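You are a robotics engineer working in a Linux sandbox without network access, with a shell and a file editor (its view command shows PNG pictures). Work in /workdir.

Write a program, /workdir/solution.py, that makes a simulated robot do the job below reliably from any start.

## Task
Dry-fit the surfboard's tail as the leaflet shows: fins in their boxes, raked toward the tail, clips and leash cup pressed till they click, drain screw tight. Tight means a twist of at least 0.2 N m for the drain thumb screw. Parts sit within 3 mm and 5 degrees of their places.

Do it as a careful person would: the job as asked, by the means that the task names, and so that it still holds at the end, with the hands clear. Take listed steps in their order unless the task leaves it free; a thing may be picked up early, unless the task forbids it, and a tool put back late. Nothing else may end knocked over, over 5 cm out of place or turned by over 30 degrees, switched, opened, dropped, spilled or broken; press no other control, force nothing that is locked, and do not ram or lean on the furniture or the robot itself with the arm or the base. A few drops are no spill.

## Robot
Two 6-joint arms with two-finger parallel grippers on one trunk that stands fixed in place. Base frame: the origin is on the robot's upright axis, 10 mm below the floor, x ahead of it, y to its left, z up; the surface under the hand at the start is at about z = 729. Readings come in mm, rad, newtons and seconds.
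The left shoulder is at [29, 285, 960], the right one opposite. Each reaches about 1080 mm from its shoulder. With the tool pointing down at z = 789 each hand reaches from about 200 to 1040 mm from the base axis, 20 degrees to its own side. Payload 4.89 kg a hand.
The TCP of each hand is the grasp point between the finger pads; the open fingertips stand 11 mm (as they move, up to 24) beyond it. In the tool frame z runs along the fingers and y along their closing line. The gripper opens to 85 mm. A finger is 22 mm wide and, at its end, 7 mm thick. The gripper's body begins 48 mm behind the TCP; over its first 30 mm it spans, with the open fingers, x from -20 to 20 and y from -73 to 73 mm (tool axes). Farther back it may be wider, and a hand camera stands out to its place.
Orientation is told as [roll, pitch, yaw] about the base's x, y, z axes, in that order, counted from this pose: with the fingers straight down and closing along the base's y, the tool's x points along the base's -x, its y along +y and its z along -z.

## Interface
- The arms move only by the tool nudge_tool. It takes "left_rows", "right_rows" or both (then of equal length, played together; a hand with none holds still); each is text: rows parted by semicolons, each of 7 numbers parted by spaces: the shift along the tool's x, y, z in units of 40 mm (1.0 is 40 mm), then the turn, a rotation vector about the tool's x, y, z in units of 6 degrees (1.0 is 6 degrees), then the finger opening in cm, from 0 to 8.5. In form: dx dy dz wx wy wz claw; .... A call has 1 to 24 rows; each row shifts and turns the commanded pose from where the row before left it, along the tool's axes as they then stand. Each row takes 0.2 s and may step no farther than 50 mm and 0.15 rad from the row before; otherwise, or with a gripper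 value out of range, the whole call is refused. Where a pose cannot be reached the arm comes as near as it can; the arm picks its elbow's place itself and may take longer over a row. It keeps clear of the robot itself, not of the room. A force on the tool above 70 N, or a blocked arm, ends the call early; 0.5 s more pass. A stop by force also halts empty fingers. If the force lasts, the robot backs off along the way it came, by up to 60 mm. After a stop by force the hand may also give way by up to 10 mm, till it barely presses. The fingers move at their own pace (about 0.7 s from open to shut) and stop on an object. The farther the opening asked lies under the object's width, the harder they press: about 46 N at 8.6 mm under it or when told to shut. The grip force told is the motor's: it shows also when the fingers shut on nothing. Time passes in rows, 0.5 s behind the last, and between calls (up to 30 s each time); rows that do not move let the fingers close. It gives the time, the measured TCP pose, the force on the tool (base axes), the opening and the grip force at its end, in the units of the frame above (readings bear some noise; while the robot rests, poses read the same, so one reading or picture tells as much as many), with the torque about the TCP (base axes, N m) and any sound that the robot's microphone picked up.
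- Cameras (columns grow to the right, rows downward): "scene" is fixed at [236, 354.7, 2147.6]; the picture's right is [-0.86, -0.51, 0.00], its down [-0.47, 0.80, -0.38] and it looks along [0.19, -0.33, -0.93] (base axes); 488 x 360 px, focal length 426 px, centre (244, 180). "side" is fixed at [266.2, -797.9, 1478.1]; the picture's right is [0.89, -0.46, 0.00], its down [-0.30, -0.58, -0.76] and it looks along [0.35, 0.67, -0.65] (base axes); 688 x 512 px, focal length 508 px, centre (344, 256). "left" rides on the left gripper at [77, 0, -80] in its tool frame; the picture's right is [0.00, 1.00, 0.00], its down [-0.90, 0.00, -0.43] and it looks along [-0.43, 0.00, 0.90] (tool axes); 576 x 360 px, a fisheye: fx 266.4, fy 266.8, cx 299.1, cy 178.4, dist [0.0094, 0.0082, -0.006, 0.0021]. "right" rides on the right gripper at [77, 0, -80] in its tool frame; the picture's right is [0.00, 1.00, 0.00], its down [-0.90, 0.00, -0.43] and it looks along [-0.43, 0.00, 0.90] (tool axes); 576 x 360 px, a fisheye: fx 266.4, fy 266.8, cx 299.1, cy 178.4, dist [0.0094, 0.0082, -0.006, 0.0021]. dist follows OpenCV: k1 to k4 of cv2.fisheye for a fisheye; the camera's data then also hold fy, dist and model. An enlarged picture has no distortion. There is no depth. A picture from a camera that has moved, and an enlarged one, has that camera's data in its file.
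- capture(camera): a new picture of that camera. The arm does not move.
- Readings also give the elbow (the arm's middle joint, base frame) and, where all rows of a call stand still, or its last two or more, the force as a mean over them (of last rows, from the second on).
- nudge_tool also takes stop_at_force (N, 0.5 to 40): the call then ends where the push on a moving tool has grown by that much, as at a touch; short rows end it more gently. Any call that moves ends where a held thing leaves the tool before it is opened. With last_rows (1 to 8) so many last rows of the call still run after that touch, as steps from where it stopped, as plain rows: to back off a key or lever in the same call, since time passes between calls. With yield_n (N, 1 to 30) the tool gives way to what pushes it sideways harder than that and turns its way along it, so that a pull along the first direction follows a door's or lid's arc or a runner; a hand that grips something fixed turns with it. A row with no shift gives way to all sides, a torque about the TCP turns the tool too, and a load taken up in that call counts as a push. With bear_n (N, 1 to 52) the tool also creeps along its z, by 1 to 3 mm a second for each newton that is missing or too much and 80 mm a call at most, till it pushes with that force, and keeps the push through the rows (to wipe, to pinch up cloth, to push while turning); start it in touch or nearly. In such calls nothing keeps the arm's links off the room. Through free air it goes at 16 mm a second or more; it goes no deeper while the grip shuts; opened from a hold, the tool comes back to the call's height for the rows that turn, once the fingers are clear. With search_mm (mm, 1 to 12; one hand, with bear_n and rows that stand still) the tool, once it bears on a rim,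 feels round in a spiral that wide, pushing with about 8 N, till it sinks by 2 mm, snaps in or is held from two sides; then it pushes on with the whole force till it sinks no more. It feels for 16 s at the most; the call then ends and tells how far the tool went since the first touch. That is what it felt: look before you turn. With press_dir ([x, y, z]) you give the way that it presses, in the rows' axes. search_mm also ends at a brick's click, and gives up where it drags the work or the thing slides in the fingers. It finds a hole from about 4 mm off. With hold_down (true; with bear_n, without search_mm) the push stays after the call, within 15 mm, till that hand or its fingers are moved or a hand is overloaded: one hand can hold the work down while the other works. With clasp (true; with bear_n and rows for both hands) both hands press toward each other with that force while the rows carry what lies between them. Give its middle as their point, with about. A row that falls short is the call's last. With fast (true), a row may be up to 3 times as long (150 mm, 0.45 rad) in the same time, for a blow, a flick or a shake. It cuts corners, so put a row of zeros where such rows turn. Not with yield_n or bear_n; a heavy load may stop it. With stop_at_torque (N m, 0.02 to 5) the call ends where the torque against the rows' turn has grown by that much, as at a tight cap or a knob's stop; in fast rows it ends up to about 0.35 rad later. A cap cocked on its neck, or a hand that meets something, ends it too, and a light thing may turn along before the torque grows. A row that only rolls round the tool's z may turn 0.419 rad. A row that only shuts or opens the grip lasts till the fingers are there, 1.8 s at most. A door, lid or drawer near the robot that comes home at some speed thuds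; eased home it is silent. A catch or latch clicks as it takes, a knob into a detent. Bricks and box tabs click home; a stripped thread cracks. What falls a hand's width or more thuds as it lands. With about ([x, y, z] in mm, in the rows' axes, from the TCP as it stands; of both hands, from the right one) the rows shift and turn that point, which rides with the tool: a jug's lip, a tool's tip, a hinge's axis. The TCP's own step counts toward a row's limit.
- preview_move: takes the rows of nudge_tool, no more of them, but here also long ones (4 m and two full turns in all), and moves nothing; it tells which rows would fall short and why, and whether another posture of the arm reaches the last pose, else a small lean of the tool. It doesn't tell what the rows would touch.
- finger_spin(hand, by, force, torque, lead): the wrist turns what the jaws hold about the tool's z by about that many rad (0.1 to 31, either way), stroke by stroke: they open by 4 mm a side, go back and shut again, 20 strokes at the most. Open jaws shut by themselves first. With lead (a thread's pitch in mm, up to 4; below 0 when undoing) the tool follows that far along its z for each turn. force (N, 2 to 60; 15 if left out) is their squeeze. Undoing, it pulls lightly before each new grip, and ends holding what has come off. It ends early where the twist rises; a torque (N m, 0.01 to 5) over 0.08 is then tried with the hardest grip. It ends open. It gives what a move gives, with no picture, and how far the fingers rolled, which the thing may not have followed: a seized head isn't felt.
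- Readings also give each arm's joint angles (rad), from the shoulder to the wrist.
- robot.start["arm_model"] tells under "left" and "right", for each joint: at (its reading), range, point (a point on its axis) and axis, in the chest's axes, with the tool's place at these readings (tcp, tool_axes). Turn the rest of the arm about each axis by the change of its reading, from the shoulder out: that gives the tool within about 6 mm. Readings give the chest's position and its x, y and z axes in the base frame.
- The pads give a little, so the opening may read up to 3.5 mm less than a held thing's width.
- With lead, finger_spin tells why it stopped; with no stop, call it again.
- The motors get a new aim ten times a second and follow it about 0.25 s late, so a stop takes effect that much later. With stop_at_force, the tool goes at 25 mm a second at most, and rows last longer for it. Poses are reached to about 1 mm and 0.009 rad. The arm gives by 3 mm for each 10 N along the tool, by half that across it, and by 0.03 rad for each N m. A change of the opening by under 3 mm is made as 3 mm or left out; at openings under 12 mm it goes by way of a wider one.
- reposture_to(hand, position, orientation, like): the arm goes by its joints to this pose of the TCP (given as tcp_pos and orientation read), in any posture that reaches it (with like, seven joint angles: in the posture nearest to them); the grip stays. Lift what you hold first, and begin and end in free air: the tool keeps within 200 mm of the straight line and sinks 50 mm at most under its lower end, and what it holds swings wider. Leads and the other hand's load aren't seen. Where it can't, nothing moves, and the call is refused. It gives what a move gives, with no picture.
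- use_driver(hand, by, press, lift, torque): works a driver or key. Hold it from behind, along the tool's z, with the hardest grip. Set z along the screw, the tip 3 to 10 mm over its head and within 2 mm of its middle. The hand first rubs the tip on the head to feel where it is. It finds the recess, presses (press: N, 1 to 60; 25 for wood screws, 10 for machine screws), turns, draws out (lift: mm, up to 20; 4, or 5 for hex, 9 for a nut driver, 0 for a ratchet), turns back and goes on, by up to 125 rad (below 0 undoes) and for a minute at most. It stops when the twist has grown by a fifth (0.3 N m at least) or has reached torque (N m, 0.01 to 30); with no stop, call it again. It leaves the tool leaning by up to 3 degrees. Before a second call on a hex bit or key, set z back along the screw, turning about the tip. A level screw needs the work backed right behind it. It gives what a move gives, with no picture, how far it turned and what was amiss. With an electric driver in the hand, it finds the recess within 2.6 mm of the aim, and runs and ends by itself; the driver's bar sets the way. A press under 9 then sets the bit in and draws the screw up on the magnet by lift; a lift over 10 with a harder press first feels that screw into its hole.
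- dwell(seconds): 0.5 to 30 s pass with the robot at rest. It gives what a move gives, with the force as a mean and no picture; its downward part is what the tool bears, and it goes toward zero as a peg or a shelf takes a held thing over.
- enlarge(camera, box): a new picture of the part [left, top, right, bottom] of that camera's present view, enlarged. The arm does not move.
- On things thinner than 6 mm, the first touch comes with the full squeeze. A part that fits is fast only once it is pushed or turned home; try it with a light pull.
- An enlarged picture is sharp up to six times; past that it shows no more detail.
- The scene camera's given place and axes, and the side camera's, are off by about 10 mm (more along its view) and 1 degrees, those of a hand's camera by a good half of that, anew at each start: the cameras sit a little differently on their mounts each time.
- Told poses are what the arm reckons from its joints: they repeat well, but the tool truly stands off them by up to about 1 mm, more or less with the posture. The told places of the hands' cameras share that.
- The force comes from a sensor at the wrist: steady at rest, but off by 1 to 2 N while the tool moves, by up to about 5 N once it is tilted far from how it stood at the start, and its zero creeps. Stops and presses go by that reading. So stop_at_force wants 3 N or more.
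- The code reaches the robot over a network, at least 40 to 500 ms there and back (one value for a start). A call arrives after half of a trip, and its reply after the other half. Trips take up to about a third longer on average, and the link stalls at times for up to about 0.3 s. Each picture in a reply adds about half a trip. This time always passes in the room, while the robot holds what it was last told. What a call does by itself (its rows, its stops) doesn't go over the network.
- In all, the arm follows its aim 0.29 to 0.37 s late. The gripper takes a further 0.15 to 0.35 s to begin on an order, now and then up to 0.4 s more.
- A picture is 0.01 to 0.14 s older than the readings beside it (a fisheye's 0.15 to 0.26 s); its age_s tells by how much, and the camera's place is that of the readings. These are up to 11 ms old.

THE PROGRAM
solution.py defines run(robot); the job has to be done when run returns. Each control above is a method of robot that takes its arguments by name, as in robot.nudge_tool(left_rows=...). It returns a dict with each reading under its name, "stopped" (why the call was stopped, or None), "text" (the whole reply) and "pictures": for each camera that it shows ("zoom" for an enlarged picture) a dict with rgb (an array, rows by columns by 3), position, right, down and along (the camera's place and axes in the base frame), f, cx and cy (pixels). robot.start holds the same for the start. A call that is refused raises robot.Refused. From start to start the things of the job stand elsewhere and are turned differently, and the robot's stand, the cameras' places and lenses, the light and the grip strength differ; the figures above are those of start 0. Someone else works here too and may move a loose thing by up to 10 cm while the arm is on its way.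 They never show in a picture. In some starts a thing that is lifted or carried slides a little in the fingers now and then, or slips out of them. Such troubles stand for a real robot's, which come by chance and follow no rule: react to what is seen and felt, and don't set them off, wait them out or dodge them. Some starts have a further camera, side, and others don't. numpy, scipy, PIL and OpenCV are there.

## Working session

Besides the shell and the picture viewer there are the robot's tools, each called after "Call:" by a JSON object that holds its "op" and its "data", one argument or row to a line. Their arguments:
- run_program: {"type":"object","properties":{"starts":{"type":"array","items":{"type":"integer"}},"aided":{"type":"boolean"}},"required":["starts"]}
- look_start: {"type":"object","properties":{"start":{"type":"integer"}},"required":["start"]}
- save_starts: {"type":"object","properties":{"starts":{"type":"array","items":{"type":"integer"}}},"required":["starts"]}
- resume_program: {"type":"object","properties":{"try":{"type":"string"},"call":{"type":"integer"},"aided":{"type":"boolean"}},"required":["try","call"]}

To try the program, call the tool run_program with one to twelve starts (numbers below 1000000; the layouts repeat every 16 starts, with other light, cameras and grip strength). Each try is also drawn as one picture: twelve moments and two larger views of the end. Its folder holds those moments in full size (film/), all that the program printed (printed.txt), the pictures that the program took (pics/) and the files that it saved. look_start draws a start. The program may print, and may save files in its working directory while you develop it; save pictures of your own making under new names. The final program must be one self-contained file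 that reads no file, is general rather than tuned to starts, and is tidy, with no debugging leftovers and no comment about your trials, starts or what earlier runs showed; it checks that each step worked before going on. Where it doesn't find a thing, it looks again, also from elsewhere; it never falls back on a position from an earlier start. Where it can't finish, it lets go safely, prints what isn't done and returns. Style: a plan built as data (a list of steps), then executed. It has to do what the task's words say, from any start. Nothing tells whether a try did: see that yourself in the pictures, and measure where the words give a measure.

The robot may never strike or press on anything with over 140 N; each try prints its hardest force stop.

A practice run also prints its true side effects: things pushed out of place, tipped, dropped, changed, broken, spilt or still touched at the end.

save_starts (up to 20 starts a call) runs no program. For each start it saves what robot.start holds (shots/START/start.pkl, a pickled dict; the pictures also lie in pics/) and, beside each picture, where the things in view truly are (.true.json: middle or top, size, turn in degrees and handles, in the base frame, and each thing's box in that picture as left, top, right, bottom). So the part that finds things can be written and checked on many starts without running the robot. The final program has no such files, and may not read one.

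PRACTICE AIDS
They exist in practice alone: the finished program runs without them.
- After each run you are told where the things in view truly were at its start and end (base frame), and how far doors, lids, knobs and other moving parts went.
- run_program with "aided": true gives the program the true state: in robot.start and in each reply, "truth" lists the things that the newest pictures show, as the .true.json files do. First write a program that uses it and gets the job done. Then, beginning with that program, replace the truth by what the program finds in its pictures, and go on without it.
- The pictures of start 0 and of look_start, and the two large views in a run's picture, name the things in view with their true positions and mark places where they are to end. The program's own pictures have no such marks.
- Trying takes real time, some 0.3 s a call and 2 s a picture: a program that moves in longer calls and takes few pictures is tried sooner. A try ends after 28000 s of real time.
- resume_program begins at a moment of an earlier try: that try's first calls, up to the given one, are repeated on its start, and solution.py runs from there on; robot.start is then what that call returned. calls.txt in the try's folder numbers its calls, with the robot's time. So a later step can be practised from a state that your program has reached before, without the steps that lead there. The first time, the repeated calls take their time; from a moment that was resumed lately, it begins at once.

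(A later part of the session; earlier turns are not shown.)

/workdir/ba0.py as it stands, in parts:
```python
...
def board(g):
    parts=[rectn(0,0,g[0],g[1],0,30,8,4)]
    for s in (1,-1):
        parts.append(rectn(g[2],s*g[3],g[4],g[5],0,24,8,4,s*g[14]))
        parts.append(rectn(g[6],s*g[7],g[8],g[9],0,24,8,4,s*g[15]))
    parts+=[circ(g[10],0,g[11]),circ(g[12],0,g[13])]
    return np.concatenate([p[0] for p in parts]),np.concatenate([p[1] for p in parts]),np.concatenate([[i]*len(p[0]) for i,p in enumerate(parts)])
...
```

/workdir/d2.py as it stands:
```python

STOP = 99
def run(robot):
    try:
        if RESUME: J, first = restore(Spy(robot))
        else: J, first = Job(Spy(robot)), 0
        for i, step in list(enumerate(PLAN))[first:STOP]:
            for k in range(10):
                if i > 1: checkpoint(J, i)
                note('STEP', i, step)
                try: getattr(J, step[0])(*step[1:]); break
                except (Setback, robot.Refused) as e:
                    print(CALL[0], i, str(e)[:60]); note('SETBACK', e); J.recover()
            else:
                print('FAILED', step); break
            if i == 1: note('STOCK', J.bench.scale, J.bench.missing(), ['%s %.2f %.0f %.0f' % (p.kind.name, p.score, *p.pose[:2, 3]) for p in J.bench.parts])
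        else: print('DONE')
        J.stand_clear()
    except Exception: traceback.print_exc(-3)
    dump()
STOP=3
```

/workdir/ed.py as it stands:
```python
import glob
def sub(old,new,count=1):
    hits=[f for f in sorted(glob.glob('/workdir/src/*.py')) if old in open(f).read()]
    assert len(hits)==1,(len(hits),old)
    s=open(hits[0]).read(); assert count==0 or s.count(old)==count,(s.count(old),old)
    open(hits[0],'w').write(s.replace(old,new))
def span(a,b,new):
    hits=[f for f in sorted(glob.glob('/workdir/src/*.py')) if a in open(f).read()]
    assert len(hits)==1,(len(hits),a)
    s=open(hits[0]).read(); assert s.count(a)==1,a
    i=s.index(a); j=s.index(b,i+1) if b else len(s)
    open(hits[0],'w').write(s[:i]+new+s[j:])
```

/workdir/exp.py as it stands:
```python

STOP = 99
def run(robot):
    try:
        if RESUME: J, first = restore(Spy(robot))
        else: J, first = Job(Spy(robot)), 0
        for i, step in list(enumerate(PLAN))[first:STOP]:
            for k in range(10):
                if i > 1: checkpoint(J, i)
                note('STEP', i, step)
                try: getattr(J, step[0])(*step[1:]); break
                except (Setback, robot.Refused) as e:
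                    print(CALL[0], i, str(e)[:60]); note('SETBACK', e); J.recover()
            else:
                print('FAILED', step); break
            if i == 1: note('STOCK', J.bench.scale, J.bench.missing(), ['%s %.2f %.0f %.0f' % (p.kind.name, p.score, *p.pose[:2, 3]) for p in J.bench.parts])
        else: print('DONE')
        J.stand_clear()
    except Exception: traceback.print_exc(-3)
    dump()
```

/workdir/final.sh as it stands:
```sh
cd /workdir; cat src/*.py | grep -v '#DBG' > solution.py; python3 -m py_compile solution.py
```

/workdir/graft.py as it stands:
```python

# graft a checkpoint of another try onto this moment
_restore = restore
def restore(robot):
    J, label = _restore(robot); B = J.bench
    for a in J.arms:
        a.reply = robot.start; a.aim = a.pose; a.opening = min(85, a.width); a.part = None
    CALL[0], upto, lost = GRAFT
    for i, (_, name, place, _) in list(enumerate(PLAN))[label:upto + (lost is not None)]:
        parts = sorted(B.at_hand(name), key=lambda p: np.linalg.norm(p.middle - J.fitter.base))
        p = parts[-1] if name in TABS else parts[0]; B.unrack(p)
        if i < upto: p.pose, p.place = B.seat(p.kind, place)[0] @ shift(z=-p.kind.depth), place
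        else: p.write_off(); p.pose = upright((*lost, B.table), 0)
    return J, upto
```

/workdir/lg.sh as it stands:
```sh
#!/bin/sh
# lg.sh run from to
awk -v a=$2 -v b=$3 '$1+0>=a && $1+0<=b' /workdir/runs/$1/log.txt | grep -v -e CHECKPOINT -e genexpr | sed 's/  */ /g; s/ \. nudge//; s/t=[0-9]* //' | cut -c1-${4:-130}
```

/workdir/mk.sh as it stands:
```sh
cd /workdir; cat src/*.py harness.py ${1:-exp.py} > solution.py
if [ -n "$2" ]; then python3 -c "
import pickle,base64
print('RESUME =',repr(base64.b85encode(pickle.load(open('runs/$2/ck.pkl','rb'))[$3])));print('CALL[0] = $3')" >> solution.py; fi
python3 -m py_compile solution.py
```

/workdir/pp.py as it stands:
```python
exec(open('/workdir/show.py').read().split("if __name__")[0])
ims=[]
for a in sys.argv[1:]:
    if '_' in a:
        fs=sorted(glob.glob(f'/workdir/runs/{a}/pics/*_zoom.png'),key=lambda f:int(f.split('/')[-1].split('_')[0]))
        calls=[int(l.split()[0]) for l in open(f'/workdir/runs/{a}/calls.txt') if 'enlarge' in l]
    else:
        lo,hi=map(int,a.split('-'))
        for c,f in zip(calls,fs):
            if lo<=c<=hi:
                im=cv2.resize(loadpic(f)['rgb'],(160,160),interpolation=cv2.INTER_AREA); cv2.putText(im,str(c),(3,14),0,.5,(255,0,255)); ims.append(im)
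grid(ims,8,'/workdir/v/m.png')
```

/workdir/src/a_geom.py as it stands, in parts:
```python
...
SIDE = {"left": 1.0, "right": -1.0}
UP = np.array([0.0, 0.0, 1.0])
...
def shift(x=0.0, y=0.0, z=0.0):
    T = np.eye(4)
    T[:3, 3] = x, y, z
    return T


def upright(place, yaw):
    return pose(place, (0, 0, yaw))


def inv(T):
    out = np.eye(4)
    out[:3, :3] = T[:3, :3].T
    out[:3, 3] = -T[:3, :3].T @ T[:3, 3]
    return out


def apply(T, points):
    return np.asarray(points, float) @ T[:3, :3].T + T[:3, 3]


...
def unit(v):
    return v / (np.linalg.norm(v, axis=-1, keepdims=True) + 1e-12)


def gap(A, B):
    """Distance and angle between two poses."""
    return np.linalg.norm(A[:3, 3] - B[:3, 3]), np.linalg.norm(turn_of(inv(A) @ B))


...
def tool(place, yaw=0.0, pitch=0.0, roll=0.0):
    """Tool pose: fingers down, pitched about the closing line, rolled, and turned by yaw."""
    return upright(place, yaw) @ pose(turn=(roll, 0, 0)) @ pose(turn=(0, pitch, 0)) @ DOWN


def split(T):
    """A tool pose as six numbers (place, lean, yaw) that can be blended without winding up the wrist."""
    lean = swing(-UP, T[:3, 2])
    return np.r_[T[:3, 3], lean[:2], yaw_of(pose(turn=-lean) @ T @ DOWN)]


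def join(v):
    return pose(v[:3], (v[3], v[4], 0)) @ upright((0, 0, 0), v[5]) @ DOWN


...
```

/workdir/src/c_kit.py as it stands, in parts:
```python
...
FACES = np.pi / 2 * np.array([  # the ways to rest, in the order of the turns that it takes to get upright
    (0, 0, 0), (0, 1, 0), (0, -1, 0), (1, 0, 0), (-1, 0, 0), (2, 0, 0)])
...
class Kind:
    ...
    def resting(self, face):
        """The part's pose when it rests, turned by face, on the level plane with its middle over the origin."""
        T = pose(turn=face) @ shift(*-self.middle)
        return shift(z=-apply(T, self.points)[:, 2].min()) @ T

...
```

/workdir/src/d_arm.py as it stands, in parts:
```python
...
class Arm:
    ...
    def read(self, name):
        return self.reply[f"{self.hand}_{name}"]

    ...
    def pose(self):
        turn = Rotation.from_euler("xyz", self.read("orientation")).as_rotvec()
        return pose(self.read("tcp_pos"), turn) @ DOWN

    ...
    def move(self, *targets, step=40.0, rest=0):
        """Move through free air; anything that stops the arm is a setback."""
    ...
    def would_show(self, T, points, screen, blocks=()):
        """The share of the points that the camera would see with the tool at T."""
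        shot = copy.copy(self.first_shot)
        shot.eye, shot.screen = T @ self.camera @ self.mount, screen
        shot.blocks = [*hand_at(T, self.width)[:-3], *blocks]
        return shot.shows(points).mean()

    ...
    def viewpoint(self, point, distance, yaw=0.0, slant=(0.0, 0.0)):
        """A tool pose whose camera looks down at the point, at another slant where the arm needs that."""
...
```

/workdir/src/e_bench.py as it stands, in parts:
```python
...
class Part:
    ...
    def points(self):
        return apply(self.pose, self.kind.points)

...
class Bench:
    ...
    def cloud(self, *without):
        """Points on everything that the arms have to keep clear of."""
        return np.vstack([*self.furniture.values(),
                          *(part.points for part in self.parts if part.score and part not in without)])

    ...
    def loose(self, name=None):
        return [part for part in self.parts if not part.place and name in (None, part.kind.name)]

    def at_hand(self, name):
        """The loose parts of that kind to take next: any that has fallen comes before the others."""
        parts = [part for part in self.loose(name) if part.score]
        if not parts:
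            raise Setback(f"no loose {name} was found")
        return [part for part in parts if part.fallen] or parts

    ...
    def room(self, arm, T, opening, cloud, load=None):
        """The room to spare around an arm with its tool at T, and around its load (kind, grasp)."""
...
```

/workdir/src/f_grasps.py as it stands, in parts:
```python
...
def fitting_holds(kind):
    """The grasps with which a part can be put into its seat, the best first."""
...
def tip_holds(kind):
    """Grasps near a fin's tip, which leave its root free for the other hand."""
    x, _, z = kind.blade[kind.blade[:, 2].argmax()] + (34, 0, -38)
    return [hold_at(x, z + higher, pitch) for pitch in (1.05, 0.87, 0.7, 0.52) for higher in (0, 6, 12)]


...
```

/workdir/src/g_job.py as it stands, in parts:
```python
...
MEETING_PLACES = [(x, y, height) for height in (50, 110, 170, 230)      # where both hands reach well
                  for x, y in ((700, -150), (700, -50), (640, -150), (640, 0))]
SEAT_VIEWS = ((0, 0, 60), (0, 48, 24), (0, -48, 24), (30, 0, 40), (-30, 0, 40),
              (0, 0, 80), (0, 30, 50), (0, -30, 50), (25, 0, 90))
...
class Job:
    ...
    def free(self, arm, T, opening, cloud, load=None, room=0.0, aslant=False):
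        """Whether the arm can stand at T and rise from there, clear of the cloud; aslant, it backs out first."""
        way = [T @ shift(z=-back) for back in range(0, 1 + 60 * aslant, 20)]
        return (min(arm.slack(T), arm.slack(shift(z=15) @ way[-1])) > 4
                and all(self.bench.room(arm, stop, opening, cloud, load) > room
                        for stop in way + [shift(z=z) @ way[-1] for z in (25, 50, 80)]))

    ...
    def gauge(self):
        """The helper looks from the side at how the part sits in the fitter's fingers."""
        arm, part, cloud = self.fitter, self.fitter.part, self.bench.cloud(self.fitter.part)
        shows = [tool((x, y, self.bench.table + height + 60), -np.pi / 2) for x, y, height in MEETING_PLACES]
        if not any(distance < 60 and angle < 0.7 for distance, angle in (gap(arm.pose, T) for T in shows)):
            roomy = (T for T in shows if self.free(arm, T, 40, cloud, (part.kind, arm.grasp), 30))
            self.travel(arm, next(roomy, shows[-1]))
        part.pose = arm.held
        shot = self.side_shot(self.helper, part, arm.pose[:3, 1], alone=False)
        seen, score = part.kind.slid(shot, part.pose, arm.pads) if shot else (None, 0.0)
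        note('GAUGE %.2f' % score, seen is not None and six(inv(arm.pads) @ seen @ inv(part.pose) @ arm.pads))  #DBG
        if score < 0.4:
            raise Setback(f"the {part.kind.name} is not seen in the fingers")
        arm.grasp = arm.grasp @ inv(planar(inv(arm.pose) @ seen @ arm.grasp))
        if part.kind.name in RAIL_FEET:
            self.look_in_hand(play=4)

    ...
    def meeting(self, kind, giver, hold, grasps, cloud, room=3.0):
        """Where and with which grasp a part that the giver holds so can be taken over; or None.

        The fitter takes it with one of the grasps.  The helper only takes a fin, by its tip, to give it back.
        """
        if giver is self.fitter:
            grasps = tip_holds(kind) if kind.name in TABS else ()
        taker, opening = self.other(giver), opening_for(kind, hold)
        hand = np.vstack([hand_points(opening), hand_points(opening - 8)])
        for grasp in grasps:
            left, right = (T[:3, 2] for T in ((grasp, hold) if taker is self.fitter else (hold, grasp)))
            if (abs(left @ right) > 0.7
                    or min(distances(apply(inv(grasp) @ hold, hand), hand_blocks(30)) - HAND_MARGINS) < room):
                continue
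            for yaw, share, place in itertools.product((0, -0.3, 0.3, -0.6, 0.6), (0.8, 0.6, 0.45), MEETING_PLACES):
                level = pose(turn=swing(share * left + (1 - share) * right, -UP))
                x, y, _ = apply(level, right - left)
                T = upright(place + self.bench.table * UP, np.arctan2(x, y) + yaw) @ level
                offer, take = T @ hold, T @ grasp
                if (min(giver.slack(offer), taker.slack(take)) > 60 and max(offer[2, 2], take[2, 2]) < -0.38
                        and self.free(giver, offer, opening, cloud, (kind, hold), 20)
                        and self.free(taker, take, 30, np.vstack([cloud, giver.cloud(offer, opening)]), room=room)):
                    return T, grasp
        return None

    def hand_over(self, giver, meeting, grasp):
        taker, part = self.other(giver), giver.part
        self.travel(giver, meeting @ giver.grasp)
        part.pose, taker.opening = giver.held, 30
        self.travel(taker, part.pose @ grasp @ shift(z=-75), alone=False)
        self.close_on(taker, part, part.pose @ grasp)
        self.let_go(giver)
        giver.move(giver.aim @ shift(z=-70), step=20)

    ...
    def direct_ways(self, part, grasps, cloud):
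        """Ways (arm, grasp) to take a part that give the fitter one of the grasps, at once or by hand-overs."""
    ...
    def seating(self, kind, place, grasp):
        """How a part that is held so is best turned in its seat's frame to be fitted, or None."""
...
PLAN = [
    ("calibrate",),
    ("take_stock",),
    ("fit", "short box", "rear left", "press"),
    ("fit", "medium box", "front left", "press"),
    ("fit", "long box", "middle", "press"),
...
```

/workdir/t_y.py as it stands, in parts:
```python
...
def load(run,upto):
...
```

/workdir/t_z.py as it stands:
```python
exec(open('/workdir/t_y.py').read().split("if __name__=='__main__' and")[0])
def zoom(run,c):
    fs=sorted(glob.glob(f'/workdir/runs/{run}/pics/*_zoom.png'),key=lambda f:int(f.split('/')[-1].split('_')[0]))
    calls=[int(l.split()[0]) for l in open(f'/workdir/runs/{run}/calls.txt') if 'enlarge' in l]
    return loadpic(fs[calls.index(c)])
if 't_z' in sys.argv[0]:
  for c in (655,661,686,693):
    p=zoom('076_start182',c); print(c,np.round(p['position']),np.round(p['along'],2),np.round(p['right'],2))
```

```bash
cd /workdir; cat > t_w.py <<'EOF'
exec(open('/workdir/t_z.py').read())
import os
run=[r.split('/')[-2] for r in sorted(glob.glob('/workdir/runs/*_start*/ck.pkl')) if int(r.split('start')[-1].split('/')[0])%16==6 and min(pickle.load(open(r,'rb')))<100][-1]
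J,B=load(run,17); print(run,B.table,B.board[:3,3])
arm,h=J.fitter,J.helper
p=B.loose('clip')[0]; kind=p.kind; p.fallen=True
p.pose=upright((700,-140,B.table),np.radians(68))
arm.reply=dict(arm.reply); arm.reply['left_width']=16.3
h.reply=dict(h.reply); h.reply['right_width']=85
def views(T):
    p.pose=T@inv(g); points=p.points[::3]; axis=T[:3,1]
    screen=np.vstack([B.cloud(p),arm.cloud(T,16.3)])
    axis=unit(axis*(1,1,0))*np.sign(axis@(points[0]-h.base))
    ways=[apply(pose(turn=-turn*SIDE[h.hand]*UP),axis) for turn in (0,.4,-.4,.7)]
    out=[]
    for d in (230,280,340):
        for s in (1.5,1,.7,-.7):
            for i,w in enumerate(ways):
                V=h.viewpoint(p.middle,d,np.arctan2(w[1],w[0]),s*w[:2])
                if J.free(h,V,85,np.vstack([screen,points]),room=25): out.append((round(h.would_show(V,points,screen),2),d,s,i,round(abs(unit((V@h.camera)[:3,3]-p.middle)@axis),2)))
    return len(out),np.array(max(out,key=lambda o:min(.9,round(o[0],1)),default=None))
rest=p.pose
for g in fitting_holds(kind)[6:10]:
    T=shift(z=15)@rest@g
    print('here',split(T).round(2),views(T))
    for x,y,z in MEETING_PLACES[:1]+MEETING_PLACES[4:5]: print('   show',views(tool((x,y,B.table+z+60),-np.pi/2)))
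EOF
python3 t_w.py
```

```text
060_start134 719.1494022025518 [749.2  121.73 798.27]
here [ 696.92 -147.63  773.47    0.32   -0.13   -1.95] (2, array([  0.  , 340.  ,  -0.7 ,   0.  ,   0.34]))
   show (5, array([  0.27, 280.  ,   1.5 ,   3.  ,   0.64]))
   show (5, array([  0.27, 280.  ,   1.5 ,   3.  ,   0.64]))
here [ 703.08 -132.37  773.47   -0.32    0.13    1.19] (9, array([  0.33, 280.  ,   1.5 ,   3.  ,   0.64]))
   show (5, array([  0.29, 280.  ,   1.5 ,   3.  ,   0.64]))
   show (5, array([  0.29, 280.  ,   1.5 ,   3.  ,   0.64]))
here [ 703.08 -132.37  773.47   -0.32    0.13   -1.95] (11, array([  0.33, 230.  ,   1.5 ,   3.  ,   0.64]))
   show (5, array([  0.21, 280.  ,   1.5 ,   3.  ,   0.64]))
   show (5, array([  0.21, 280.  ,   1.5 ,   3.  ,   0.64]))
here [ 696.92 -147.63  773.47    0.32   -0.13    1.19] (2, array([  0.  , 340.  ,  -0.7 ,   0.  ,   0.34]))
   show (5, array([  0.21, 280.  ,   1.5 ,   3.  ,   0.64]))
   show (5, array([  0.21, 280.  ,   1.5 ,   3.  ,   0.64]))
```

```bash
cd /workdir && cat > t_w2.py <<'EOF'
src=open('/workdir/t_w.py').read().split("rest=p.pose")[0]
import sys
L=int(sys.argv[1]); exec(src.replace('%16==6','%16=='+str(L)).replace("; print(run,B.table,B.board[:3,3])",""))
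g=fitting_holds(kind)[7]
print(L,' '.join('%s'%('%d:%.2f/%.2f'%(n,v[0],v[-1]) if n else '-') for yaw in (-1.57,-1.1) for roll in (0,-.3,-.5) for T in [tool((700,-150,B.table+110),yaw,0,roll)] for n,v in [views(T)]),[sum(bool(J.free(arm,tool((x,y,B.table+z+60),-1.57,0,roll),40,B.cloud(p),(kind,g),30)) for x,y,z in MEETING_PLACES[:8]) for roll in (0,-.3,-.5)])
EOF
for l in 2 3 4 6 8 15; do python3 t_w2.py $l 2>&1 | tail -1 & done; wait; python3 - <<'EOF'
L=[l.split() for l in open('/workdir/runs/076_start192/calls.txt')]
t=0;out=[]
for l in L:
    d=float(l[1])-t;t=float(l[1])
    if 50<int(l[0])<480: out.append(('[%s]'%l[0] if l[3]=='enlarge' else 'SPIN' if 'spin' in l[3] else '%.0f'%d))
print(' '.join(out))
EOF
python3 pp.py 076_start192 120-400
```

```text
Setback: no loose short box was found
15 5:0.21/0.64 17:0.26/0.64 27:0.44/0.77 7:0.21/0.64 22:0.26/0.64 28:0.44/0.77 [8, 6, 4]
4 5:0.23/0.64 17:0.27/0.64 27:0.35/0.83 7:0.23/0.64 22:0.27/0.64 28:0.35/0.83 [8, 6, 4]
8 5:0.27/0.64 17:0.29/0.64 27:0.49/0.77 7:0.27/0.64 22:0.29/0.64 28:0.49/0.77 [6, 4, 2]
6 5:0.29/0.64 17:0.30/0.64 27:0.49/0.77 7:0.29/0.64 22:0.30/0.64 28:0.49/0.77 [4, 2, 1]
3 5:0.33/0.64 18:0.27/0.83 27:0.48/0.83 7:0.33/0.64 22:0.27/0.83 29:0.48/0.83 [8, 6, 4]
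8 [52] 9 7 2 [56] 1 2 2 6 2 5 [63] 8 [65] 8 [67] 10 6 1 [71] 8 [73] 10 1 5 [77] 8 [79] 9 6 1 [83] 11 1 4 [87] 9 [89] 10 5 1 [93] 8 [95] 8 [97] 10 3 [100] 8 [102] 9 [104] 10 [106] 10 [108] 4 1 [111] 7 [113] 4 [115] 16 [117] 3 [119] 15 [121] 10 [123] 4 [125] 18 7 3 [129] 2 1 2 2 2 2 1 3 3 2 2 6 2 5 [144] 10 [146] 4 [148] 10 6 2 [152] 2 2 2 1 1 9 5 [160] [161] 2 1 1 1 2 [167] 2 1 3 1 3 3 2 2 2 1 1 4 1 [181] 1 2 2 1 11 6 [188] [189] 2 1 1 1 1 2 [196] 2 1 2 1 3 3 2 2 1 1 5 [208] 1 2 2 1 1 8 [215] [216] 2 1 1 1 1 2 [223] 2 1 3 1 3 3 2 2 1 1 6 3 [236] 1 2 2 1 11 6 2 [244] [245] 2 1 1 1 1 2 [252] 2 1 1 3 1 3 3 2 2 2 1 1 7 1 6 [268] 1 1 2 2 2 4 3 2 2 6 1 7 3 [282] 2 2 2 1 8 [288] [289] 2 1 1 1 1 1 1 2 [298] 2 2 1 3 1 3 3 2 2 2 1 1 5 1 [313] 2 2 2 1 7 1 [320] [321] 2 1 1 1 2 2 1 2 1 3 3 2 2 2 1 1 6 [339] 1 1 2 2 1 4 [346] [347] 2 1 1 1 2 2 1 3 1 3 3 3 1 1 6 1 [364] 1 2 2 1 9 6 2 [372] [373] 2 1 1 1 2 2 1 2 1 3 SPIN SPIN 1 4 1 3 1 5 5 1 [394] [395] 5 6 2 2 1 4 6 2 6 1 2 2 2 6 2 [411] 6 1 5 1 [416] [417] 2 1 1 3 3 2 2 2 2 2 1 7 [430] 5 1 4 [434] [435] 5 6 2 2 1 4 7 2 2 6 1 2 2 2 7 2 [452] 6 1 11 1 [457] [458] 2 1 1 1 3 3 2 2 2 2 2 1 7 [472] 6 4 1 [476] [477] 5 6
```

View /workdir/v/m.png

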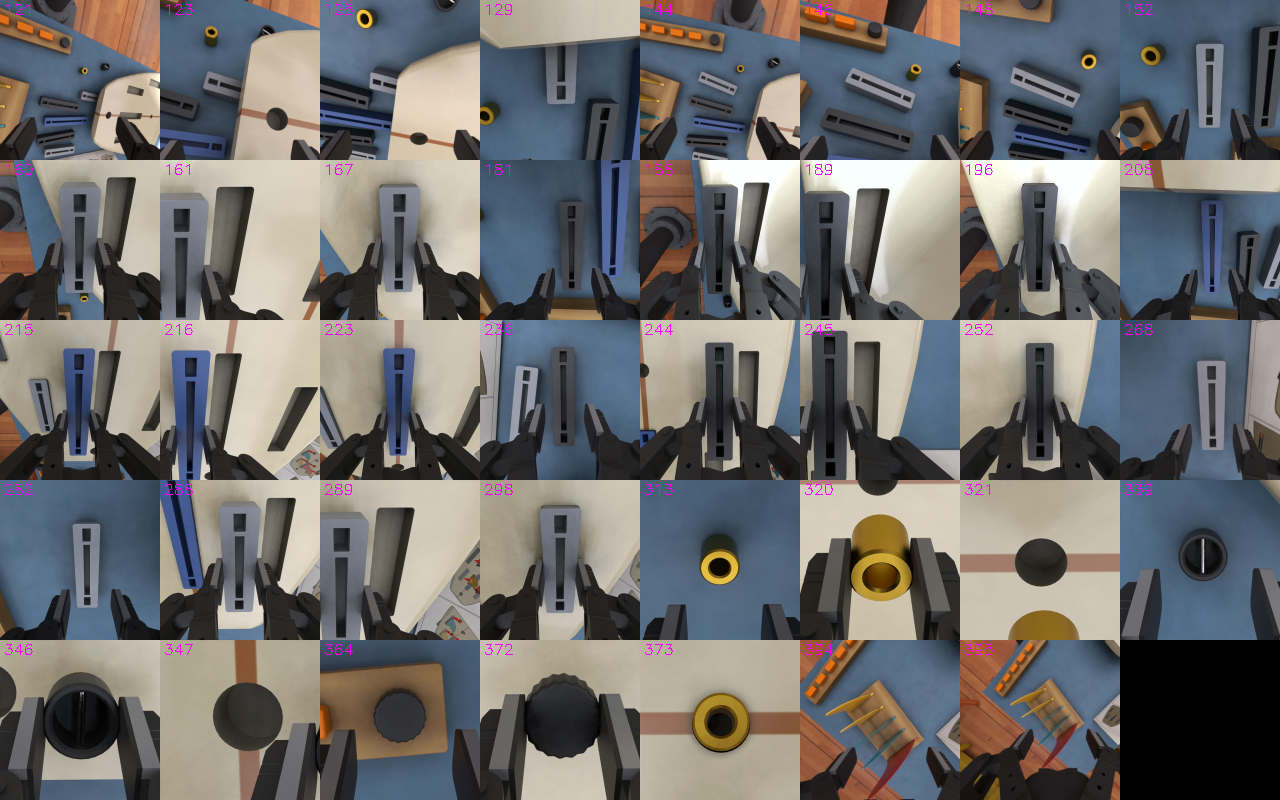

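```bash
cd /workdir; python3 - <<'EOF'
L=[l.split() for l in open('/workdir/runs/076_start192/calls.txt')]
t=0;out=[]
for l in L:
    d=float(l[1])-t;t=float(l[1])
    if 476<int(l[0])<760: out.append(('[%s]'%l[0] if l[3]=='enlarge' else '%.0f'%d))
print(' '.join(out))
EOF
python3 pp.py 076_start192 478-720
```

```text
[477] 5 6 2 2 3 1 7 2 6 1 2 2 2 7 2 [493] 6 10 2 [497] [498] 2 1 1 1 3 3 2 2 2 2 2 7 [511] 4 1 4 1 [516] [517] 6 6 2 2 3 6 2 6 1 2 2 2 6 2 [532] 6 10 [535] [536] 2 1 1 3 4 2 2 2 2 2 1 6 [549] 6 1 4 1 [554] [555] 5 6 2 2 4 7 3 6 1 2 2 2 7 2 [570] 6 1 9 [574] [575] 2 1 1 1 1 3 4 2 2 2 2 2 6 [589] 6 [591] 2 1 2 2 1 12 6 3 [600] [601] 2 1 1 2 2 1 1 2 1 3 3 3 3 3 3 1 1 6 2 [621] 2 2 2 1 10 1 2 6 2 6 [632] 10 [634] 4 [636] 31 [638] 2 2 2 1 6 3 6 2 1 1 6 2 2 7 2 1 1 36 2 6 2 5 2 2 4 [664] 9 [666] 4 [668] 28 [670] 2 2 2 1 6 2 6 2 1 1 6 2 2 6 2 2 1 36 2 6 2 5 2 2 4 [696] 10 [698] 4 [700] 31 [702] 2 2 2 1 6 2 7 2 2 1 6 2 1 2 6 2 1 1 36 2 6 2 5 2 2 4 [729] 10 [731] 4 [733] 32 [735] 2 2 2 1 6 2 6 2 1 7 2 2 7 2 1 1 36 2 3 1 1 5 [758] 10
```

View /workdir/v/m.png

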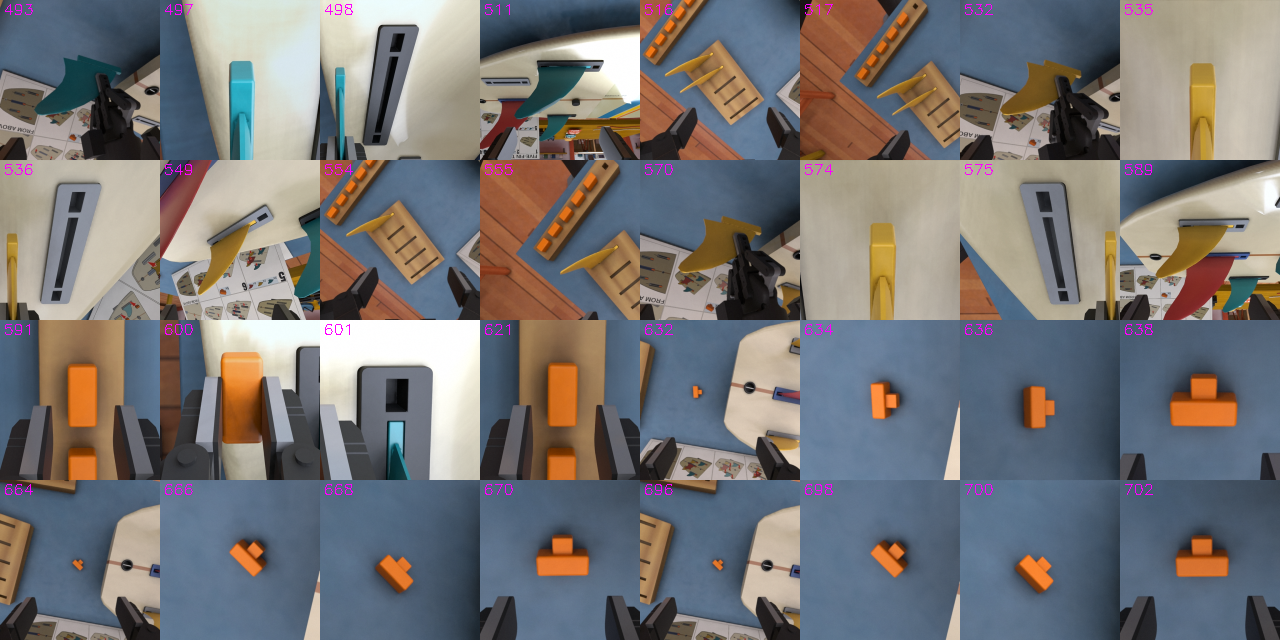

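```bash
cd /workdir && cat > e1.py <<'EOF'
exec(open('/workdir/ed.py').read())
sub('''        shows = [tool((x, y, self.bench.table + height + 60), -np.pi / 2) for x, y, height in MEETING_PLACES]
        if not any(distance < 60 and angle < 0.7 for distance, angle in (gap(arm.pose, T) for T in shows)):
''','''        lean = -0.45 * (part.kind.blade is None)        # away from the helper, or the hand would hide a small part
        shows = [tool((x, y, self.bench.table + height + 60), -np.pi / 2, roll=lean) for x, y, height in MEETING_PLACES]
        if lean or arm.doubts or not any(far < 60 and angle < 0.7 for far, angle in (gap(arm.pose, T) for T in shows)):
''')
EOF
python3 e1.py; cat exp.py > d2.py; echo "STOP=2
_d=dump
_sc=Job.stand_clear
def _s(J): checkpoint(J,2)
Job.stand_clear=_s" >> d2.py; sh mk.sh d2.py
```

```text
(no output)
```

Call:
{"op": "run_program", "data": {
  "starts": [182,192]
}}

```text
start 182: the program ran to its end; ended at 120 s after 49 calls; force stops 0; side effects: none; picture: runs/077_start182/film.png
truly, at the start (base frame, mm): long fin box middle [730.0, -178.0, 732.0], turned -102.0 degrees; keel fin middle [778.0, -459.0, 814.0], turned 71.0 degrees; short fin box middle [587.0, -209.0, 732.0], turned -103.0 degrees; small side fin middle [583.0, -391.0, 785.0], turned 71.0 degrees; short fin box middle [860.0, -192.0, 732.0], turned -106.0 degrees; small side fin middle [632.0, -408.0, 785.0], turned 71.0 degrees; medium fin box middle [783.0, -157.0, 732.0], turned -103.0 degrees; large side fin middle [680.0, -427.0, 795.0], turned 71.0 degrees; medium fin box middle [684.0, -151.0, 732.0], turned -104.0 degrees; large side fin middle [729.0, -444.0, 795.0], turned 71.0 degrees; drain collar middle [528.0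, 0.0, 732.0], turned -101.0 degrees; lock clip middle [469.0, -456.0, 741.0], turned -103.0 degrees; lock clip middle [481.0, -408.0, 741.0], turned -103.0 degrees; lock clip middle [492.0, -359.0, 741.0], turned -103.0 degrees; lock clip middle [504.0, -311.0, 741.0], turned -103.0 degrees; lock clip middle [515.0, -263.0, 741.0], turned -103.0 degrees
truly, at the end (base frame, mm): long fin box middle [730.0, -178.0, 732.0], turned -102.0 degrees; keel fin middle [778.0, -459.0, 814.0], turned 71.0 degrees; short fin box middle [587.0, -209.0, 732.0], turned -103.0 degrees; small side fin middle [583.0, -391.0, 785.0], turned 71.0 degrees; short fin box middle [860.0, -192.0, 732.0], turned -106.0 degrees; small side fin middle [632.0, -408.0, 785.0], turned 71.0 degrees; medium fin box middle [783.0, -157.0, 732.0], turned -103.0 degrees; large side fin middle [680.0, -427.0, 795.0], turned 71.0 degrees; medium fin box middle [684.0, -151.0, 732.0], turned -104.0 degrees; large side fin middle [729.0, -444.0, 795.0], turned 71.0 degrees; drain collar middle [528.0, 0.0, 732.0], turned -101.0 degrees; lock clip middle [469.0, -456.0, 741.0], turned -103.0 degrees; lock clip middle [481.0, -408.0, 741.0], turned -103.0 degrees; lock clip middle [492.0, -359.0, 741.0], turned -103.0 degrees; lock clip middle [504.0, -311.0, 741.0], turned -103.0 degrees; lock clip middle [515.0, -263.0, 741.0], turned -103.0 degrees
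DONE

start 192: the program ran to its end; ended at 128 s after 51 calls; force stops 0; side effects: none; picture: runs/077_start192/film.png
truly, at the start (base frame, mm): long fin box middle [717.0, -176.0, 742.0], turned -99.0 degrees; keel fin middle [767.0, -476.0, 829.0], turned 71.0 degrees; short fin box middle [582.0, -120.0, 742.0], turned -104.0 degrees; small side fin middle [563.0, -405.0, 799.0], turned 71.0 degrees; short fin box middle [836.0, -208.0, 742.0], turned -103.0 degrees; small side fin middle [614.0, -423.0, 799.0], turned 71.0 degrees; medium fin box middle [777.0, -218.0, 742.0], turned -95.0 degrees; large side fin middle [665.0, -442.0, 809.0], turned 71.0 degrees; medium fin box middle [652.0, -201.0, 742.0], turned -106.0 degrees; large side fin middle [716.0, -460.0, 809.0], turned 71.0 degrees; drain collar middle [534.0, -110.0, 742.0], turned -125.0 degrees; lock clip middle [412.0, -450.0, 752.0], turned -99.0 degrees; lock clip middle [421.0, -399.0, 752.0], turned -99.0 degrees; lock clip middle [429.0, -347.0, 752.0], turned -99.0 degrees; lock clip middle [437.0, -296.0, 752.0], turned -99.0 degrees; lock clip middle [445.0, -244.0, 752.0], turned -99.0 degrees
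truly, at the end (base frame, mm): long fin box middle [717.0, -176.0, 742.0], turned -99.0 degrees; keel fin middle [767.0, -476.0, 829.0], turned 71.0 degrees; short fin box middle [582.0, -120.0, 742.0], turned -104.0 degrees; small side fin middle [563.0, -405.0, 799.0], turned 71.0 degrees; short fin box middle [836.0, -208.0, 742.0], turned -103.0 degrees; small side fin middle [614.0, -423.0, 799.0], turned 71.0 degrees; medium fin box middle [777.0, -218.0, 742.0], turned -95.0 degrees; large side fin middle [665.0, -442.0, 809.0], turned 71.0 degrees; medium fin box middle [652.0, -201.0, 742.0], turned -106.0 degrees; large side fin middle [716.0, -460.0, 809.0], turned 71.0 degrees; drain collar middle [534.0, -110.0, 742.0], turned -125.0 degrees; lock clip middle [412.0, -450.0, 752.0], turned -99.0 degrees; lock clip middle [421.0, -399.0, 752.0], turned -99.0 degrees; lock clip middle [429.0, -347.0, 752.0], turned -99.0 degrees; lock clip middle [437.0, -296.0, 752.0], turned -99.0 degrees; lock clip middle [445.0, -244.0, 752.0], turned -99.0 degrees
DONE
```

```bash
cd /workdir && R=$(ls runs | grep start192 | tail -1); C=$(python3 -c "
import pickle;print(min(pickle.load(open('runs/$R/ck.pkl','rb'))))"); echo $R $C; (cat exp.py graft.py; echo "STOP=17; GRAFT=(627,16,(700,-150))
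_r=Job.recover
def _rec(J):
    snap(J.robot,J.fitter.pads[:3,3],260); _r(J)
    if len(SNAPS)>2: raise RuntimeError('enough')
Job.recover=_rec") > d3.py; sh mk.sh d3.py $R $C
```

```text
077_start192 51
```

Call:
{"op": "resume_program", "data": {
  "try": "076_start192",
  "call": 627
}}

```text
start 192: the program ran to its end; ended at 1839 s after 31 calls; force stops 0; side effects: tail clip3 is still touched; tail fin0 is still touched; picture: runs/078_start192/film.png
truly, at the start (base frame, mm): long fin box middle [717.0, -176.0, 742.0], turned -99.0 degrees; keel fin middle [767.0, -476.0, 829.0], turned 71.0 degrees; short fin box middle [582.0, -120.0, 742.0], turned -104.0 degrees; small side fin middle [563.0, -405.0, 799.0], turned 71.0 degrees; short fin box middle [836.0, -208.0, 742.0], turned -103.0 degrees; small side fin middle [614.0, -423.0, 799.0], turned 71.0 degrees; medium fin box middle [777.0, -218.0, 742.0], turned -95.0 degrees; large side fin middle [665.0, -442.0, 809.0], turned 71.0 degrees; medium fin box middle [652.0, -201.0, 742.0], turned -106.0 degrees; large side fin middle [716.0, -460.0, 809.0], turned 71.0 degrees; drain collar middle [534.0, -110.0, 742.0], turned -125.0 degrees; lock clip middle [412.0, -450.0, 752.0], turned -99.0 degrees; lock clip middle [421.0, -399.0, 752.0], turned -99.0 degrees; lock clip middle [429.0, -347.0, 752.0], turned -99.0 degrees; lock clip middle [437.0, -296.0, 752.0], turned -99.0 degrees; lock clip middle [445.0, -244.0, 752.0], turned -99.0 degrees
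truly, at the end (base frame, mm): long fin box middle [728.0, 117.0, 804.0], turned -101.0 degrees; keel fin middle [723.0, 90.0, 890.0], turned 79.0 degrees; short fin box middle [612.0, 124.0, 804.0], turned -101.0 degrees; small side fin middle [607.0, 95.0, 858.0], turned 79.0 degrees; short fin box middle [837.0, 79.0, 804.0], turned -101.0 degrees; small side fin middle [831.0, 51.0, 858.0], turned 79.0 degrees; medium fin box middle [925.0, 226.0, 804.0], turned 79.0 degrees; large side fin middle [583.0, 263.0, 868.0], turned 79.0 degrees; medium fin box middle [588.0, 293.0, 804.0], turned -101.0 degrees; large side fin middle [920.0, 197.0, 868.0], turned 79.0 degrees; drain collar middle [764.0, 300.0, 804.0], turned -87.0 degrees; lock clip middle [412.0, -450.0, 752.0], turned -99.0 degrees; lock clip middle [421.0, -399.0, 752.0], turned -99.0 degrees; lock clip middle [429.0, -347.0, 752.0], turned -99.0 degrees; lock clip middle [700.0, -143.0, 851.0], turned 1.0 degrees; lock clip middle [599.0, 350.0, 819.0], turned -101.0 degrees
646 16 the left arm has met something
655 16 the left arm has met something
Traceback (most recent call last):
  File "solution.py", line 1768, in hand_over
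    self.travel(taker, part.pose @ grasp @ shift(z=-75), alone=False)
    ~~~~~~~~~~~^^^^^^^^^^^^^^^^^^^^^^^^^^^^^^^^^^^^^^^^^^^^^^^^^^^^^^
  File "solution.py", line 1471, in travel
    arm.move(*min(routes, key=lambda route: route[:2])[2], target, rest=1)
    ~~~~~~~~^^^^^^^^^^^^^^^^^^^^^^^^^^^^^^^^^^^^^^^^^^^^^^^^^^^^^^^^^^^^^^
  File "solution.py", line 877, in move
    raise Setback(f"the {self.hand} arm has met something")
<run_path>.Setback: the left arm has met something

During handling of the above exception, another exception occurred:

Traceback (most recent call last):
  File "solution.py", line 2259, in run
    print(CALL[0], i, str(e)[:60]); note('SETBACK', e); J.recover()
                                                        ~~~~~~~~~^^
  File "solution.py", line 2285, in _rec
    if len(SNAPS)>2: raise RuntimeError('enough')
                     ^^^^^^^^^^^^^^^^^^^^^^^^^^^^
RuntimeError: enough
```

```bash
cd /workdir && sh final.sh; sh lg.sh 078_start192 638 656 170
```

```text
638 r [ 704.5 -180.3 782.4] F [-0.9 -1. 1.8] w 43.5 
639 r stop=6 [ 703.7 -180.7 762. ] F [-0.5 -1.2 2.2] w 43.5 
640 r [ 703.6 -180.7 762.2] F [-0.4 -1. 2.6] w 35.6 
641 r [ 703.4 -180.6 776.5] F [-0.5 -0.6 0.8] w 35.6 
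641 > hand_over right [700.00 -150.00 839.00 | -0 910 3007] [0.00 0.00 39.30 | 3142 -0 0]
642 r [ 701.3 -166.3 850.9] F [-0.7 0.3 0.3] w 35.6 
643 r [ 700. -159.3 866.7] F [-0.6 -0.2 1.6] w 35.6 
644 r [ 699.6 -160.8 868. ] F [-1.2 0.2 1.6] w 35.6 
645 l [ 701.1 -83.9 1009.6] F [ 1.1 0.9 -1.6] w 30.0 
646 l [698.5 -88. 946. ] F [-0.1 -7.2 23. ] w 30.8 
646 SETBACK the left arm has met something
649 l [699.5 -85.9 951.5] F [ 1. -1.8 4.5] w 30.0 
650 r [ 699.7 -161.3 868.2] F [-0.8 -0.3 1.7] w 35.6 
650 STEP 16 ('fit', 'clip', 'front right', 'click')
650 > hand_over right [700.00 -150.00 839.00 | -0 910 3007] [0.00 0.00 39.30 | 3142 -0 0]
651 l [ 415.8 647.6 1100.9] F [ 0.6 1.2 -1.2] w 30.0 
652 l [ 399.9 680.5 1119.8] F [ 0.1 0.8 -1.4] w 30.0 
653 r [ 699.8 -161. 868.2] F [-1. 0. 1.8] w 35.1 
654 l [700.5 -85.8 992.7] F [ 1. 1.8 -1.8] w 30.0 
655 l [698.5 -88.6 943.4] F [-0.2 -6.6 16.3] w 30.4 
655 SETBACK the left arm has met something
```

View /workdir/runs/078_start192/snaps.png

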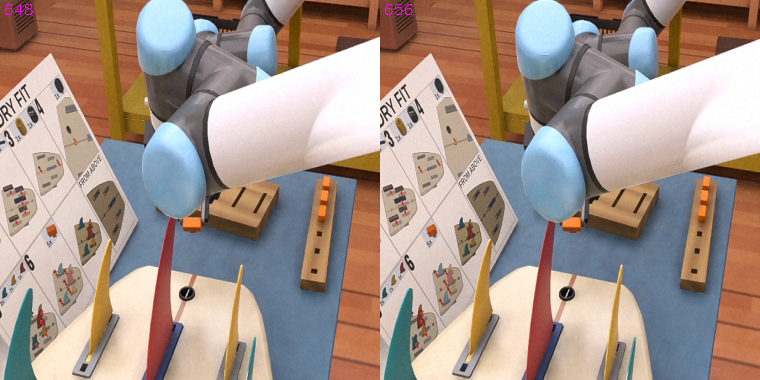

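```bash
cd /workdir && cat > t_m.py <<'EOF'
exec(open('/workdir/t_z.py').read())
def runs_of(L): return [r.split('/')[-2] for r in sorted(glob.glob('/workdir/runs/*_start*/ck.pkl')) if int(r.split('start')[-1].split('/')[0])%16==L and min(pickle.load(open(r,'rb')))<100][::-1]
def get(L,upto):
    for run in runs_of(L):
        try: return load(run,upto)
        except Exception as e: pass
L=int(sys.argv[1]); out=[]
for i in (10,11,12,13,14,16):
    J,B=get(L,i); _,name,place,_=PLAN[i]; kind=B.kit[name]
    p=sorted(B.at_hand(name),key=lambda p:np.linalg.norm(p.middle-J.fitter.base))[-1]
    grasps=[g for g in fitting_holds(kind) if J.seating(kind,place,g) is not None]; t=time.time()
    if name=='clip':
        p.pose=upright((700,-170,B.table),0)@kind.resting(FACES[3]); hold=next((h for a,h in J.direct_ways(p,grasps,B.cloud(p)) if a is J.helper),None)
    else: hold=tip_holds(kind)[0]
    m=hold is not None and J.meeting(kind,J.helper,hold,grasps,B.cloud(p))
    out.append('%.0f,%.0f,%.0f(%.0f/%.0f)'%(*m[0][:2,3],m[0][2,3]-B.table,B.room(J.fitter,m[0]@m[1]@shift(z=-75),30,B.cloud(p)),B.room(J.helper,m[0]@hold@shift(z=-75),30,B.cloud(p))) if m else 'none')
print(L,*out,'%.0fs'%(time.time()-t))
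EOF
echo before; for l in 0 6 13; do python3 t_m.py $l 2>&1 | tail -1 & done; wait
cat > e1.py <<'EOF'
exec(open('/workdir/ed.py').read())
sub('''                        and self.free(taker, take, 30, np.vstack([cloud, giver.cloud(offer, opening)]), room=room)):
''','''                        and self.free(giver, offer @ BACKED_OFF, opening, cloud, room=10)
                        and self.free(taker, take @ BACKED_OFF, 30, cloud, room=10)
                        and self.free(taker, take, 30, np.vstack([cloud, giver.cloud(offer, opening)]), room=room)):
''')
sub('''part.pose @ grasp @ shift(z=-75), alone=False)''','''part.pose @ grasp @ BACKED_OFF, alone=False)''')
sub('''giver.move(giver.aim @ shift(z=-70), step=20)''','''giver.move(giver.aim @ BACKED_OFF, step=20)''')
sub('''SEAT_VIEWS = (''','''BACKED_OFF = shift(z=-75)       # where a hand stands before it takes a part over, and after it has given one
SEAT_VIEWS = (''')
EOF
python3 e1.py; echo after; seq 0 15 | timeout 500 xargs -P 4 -I{} sh -c 'python3 t_m.py {} 2>&1 | tail -1'
```

```text
before
13 700,-150,110(220/260) 640,-150,50(46/166) 640,-150,50(46/166) 700,-150,50(-3/135) 700,-150,50(-3/146) 640,-150,110(35/132) 9s
6 700,-150,50(160/202) 700,-150,50(24/66) 700,-150,50(24/164) 700,-150,50(27/112) 700,-150,50(27/145) 700,-150,110(6/132) 9s
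0 700,-150,110(222/252) 700,-150,50(10/75) 700,-150,50(10/171) 700,-150,50(13/130) 700,-150,50(13/150) 700,-150,110(-10/133) 19s
after
1 700,-150,50(159/201) 700,-150,50(94/66) 700,-150,50(94/164) 700,-150,50(92/45) 700,-150,50(92/144) 700,-150,110(92/132) 12s
2 700,-150,50(159/198) 700,-150,50(153/139) 700,-150,50(153/161) 700,-150,50(149/59) 700,-150,50(149/142) 700,-150,170(19/218) 27s
3 700,-50,50(161/209) 700,-50,50(82/47) 700,-50,50(82/170) 700,-50,50(80/44) 700,-150,50(102/149) 700,-150,110(61/132) 32s
0 700,-150,110(222/252) 640,-150,50(36/70) 640,-150,50(36/171) 700,-150,50(13/130) 700,-150,50(13/150) 640,-150,110(23/133) 37s
4 640,0,50(158/195) 640,0,50(120/88) 700,-50,50(109/159) 700,-50,50(107/42) 700,-150,50(134/140) 700,-50,230(83/278) 23s
6 700,-150,50(160/202) 700,-150,50(24/66) 700,-150,50(24/164) 700,-150,50(27/112) 700,-150,50(27/145) 640,-150,110(52/132) 14s
5 700,-50,50(158/195) 700,-50,50(62/48) 700,-150,50(103/159) 700,-150,50(101/55) 700,-150,50(101/140) 700,-150,230(67/278) 26s
8 700,-150,50(159/199) 700,-150,50(96/41) 700,-150,50(96/162) 700,-150,50(93/78) 700,-150,50(93/142) 700,-150,230(70/278) 26s
7 700,-150,50(163/215) 700,-150,50(52/76) 700,-150,50(52/174) 700,-150,50(55/54) 700,-150,50(55/153) 700,-150,110(30/133) 37s
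9 700,-150,50(161/210) 700,-150,50(85/39) 700,-150,50(85/170) 700,-150,50(82/66) 700,-150,50(82/150) 700,-150,110(83/132) 40s
11 640,0,50(159/199) 640,0,50(114/80) 640,0,50(114/162) 640,0,50(112/40) 700,-150,50(139/143) 700,-50,230(74/278) 23s
12 640,-150,50(159/203) 640,-150,50(154/165) 640,-150,50(154/165) 640,-150,50(150/84) 700,-150,50(150/145) 640,-150,50(72/72) 13s
10 700,-150,50(162/211) 700,-150,50(59/64) 700,-150,50(59/171) 700,-150,50(63/119) 700,-150,50(63/150) 700,-150,110(36/133) 36s
13 700,-150,110(220/260) 640,-150,50(46/166) 640,-150,50(46/166) 640,-150,50(46/89) 640,-150,50(46/146) 640,-150,110(35/132) 10s
14 640,-150,50(127/202) 640,-150,50(123/159) 640,-150,50(153/164) 640,-150,50(150/86) 700,-150,50(139/145) 640,-150,50(59/72) 9s
15 700,-150,50(158/194) 700,-150,50(152/50) 700,-150,50(152/158) 700,-150,50(149/42) 700,-150,50(149/139) 640,-150,110(23/158) 16s
```

```bash
cd /workdir && (cat exp.py graft.py; echo "STOP=17; GRAFT=(627,16,(700,-150))") > d3.py; sh mk.sh d3.py 077_start192 51
```

```text
(no output)
```

Call:
{"op": "resume_program", "data": {
  "try": "076_start192",
  "call": 627
}}

```text
start 192: the program ran to its end; ended at 1914 s after 54 calls; force stops 0; side effects: none; picture: runs/079_start192/film.png
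truly, at the start (base frame, mm): long fin box middle [717.0, -176.0, 742.0], turned -99.0 degrees; keel fin middle [767.0, -476.0, 829.0], turned 71.0 degrees; short fin box middle [582.0, -120.0, 742.0], turned -104.0 degrees; small side fin middle [563.0, -405.0, 799.0], turned 71.0 degrees; short fin box middle [836.0, -208.0, 742.0], turned -103.0 degrees; small side fin middle [614.0, -423.0, 799.0], turned 71.0 degrees; medium fin box middle [777.0, -218.0, 742.0], turned -95.0 degrees; large side fin middle [665.0, -442.0, 809.0], turned 71.0 degrees; medium fin box middle [652.0, -201.0, 742.0], turned -106.0 degrees; large side fin middle [716.0, -460.0, 809.0], turned 71.0 degrees; drain collar middle [534.0, -110.0, 742.0], turned -125.0 degrees; lock clip middle [412.0, -450.0, 752.0], turned -99.0 degrees; lock clip middle [421.0, -399.0, 752.0], turned -99.0 degrees; lock clip middle [429.0, -347.0, 752.0], turned -99.0 degrees; lock clip middle [437.0, -296.0, 752.0], turned -99.0 degrees; lock clip middle [445.0, -244.0, 752.0], turned -99.0 degrees
truly, at the end (base frame, mm): long fin box middle [728.0, 117.0, 804.0], turned -101.0 degrees; keel fin middle [723.0, 89.0, 888.0], turned 79.0 degrees; short fin box middle [612.0, 124.0, 804.0], turned -101.0 degrees; small side fin middle [607.0, 95.0, 858.0], turned 79.0 degrees; short fin box middle [837.0, 79.0, 804.0], turned -101.0 degrees; small side fin middle [831.0, 51.0, 858.0], turned 79.0 degrees; medium fin box middle [925.0, 226.0, 804.0], turned 79.0 degrees; large side fin middle [583.0, 263.0, 868.0], turned 79.0 degrees; medium fin box middle [588.0, 293.0, 804.0], turned -101.0 degrees; large side fin middle [920.0, 196.0, 868.0], turned 79.0 degrees; lock clip middle [412.0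, -450.0, 752.0], turned -99.0 degrees; lock clip middle [421.0, -399.0, 752.0], turned -99.0 degrees; lock clip middle [429.0, -347.0, 752.0], turned -99.0 degrees; lock clip middle [936.0, 283.0, 819.0], turned -101.0 degrees; lock clip middle [599.0, 350.0, 819.0], turned -101.0 degrees; leash cup middle [699.0, -32.0, 805.0], turned -103.0 degrees
DONE
```

```bash
cd /workdir && (cat exp.py graft.py; echo "STOP=18; GRAFT=(647,17,(700,-150))") > d3.py; sh mk.sh d3.py 077_start182 49
```

```text
(no output)
```

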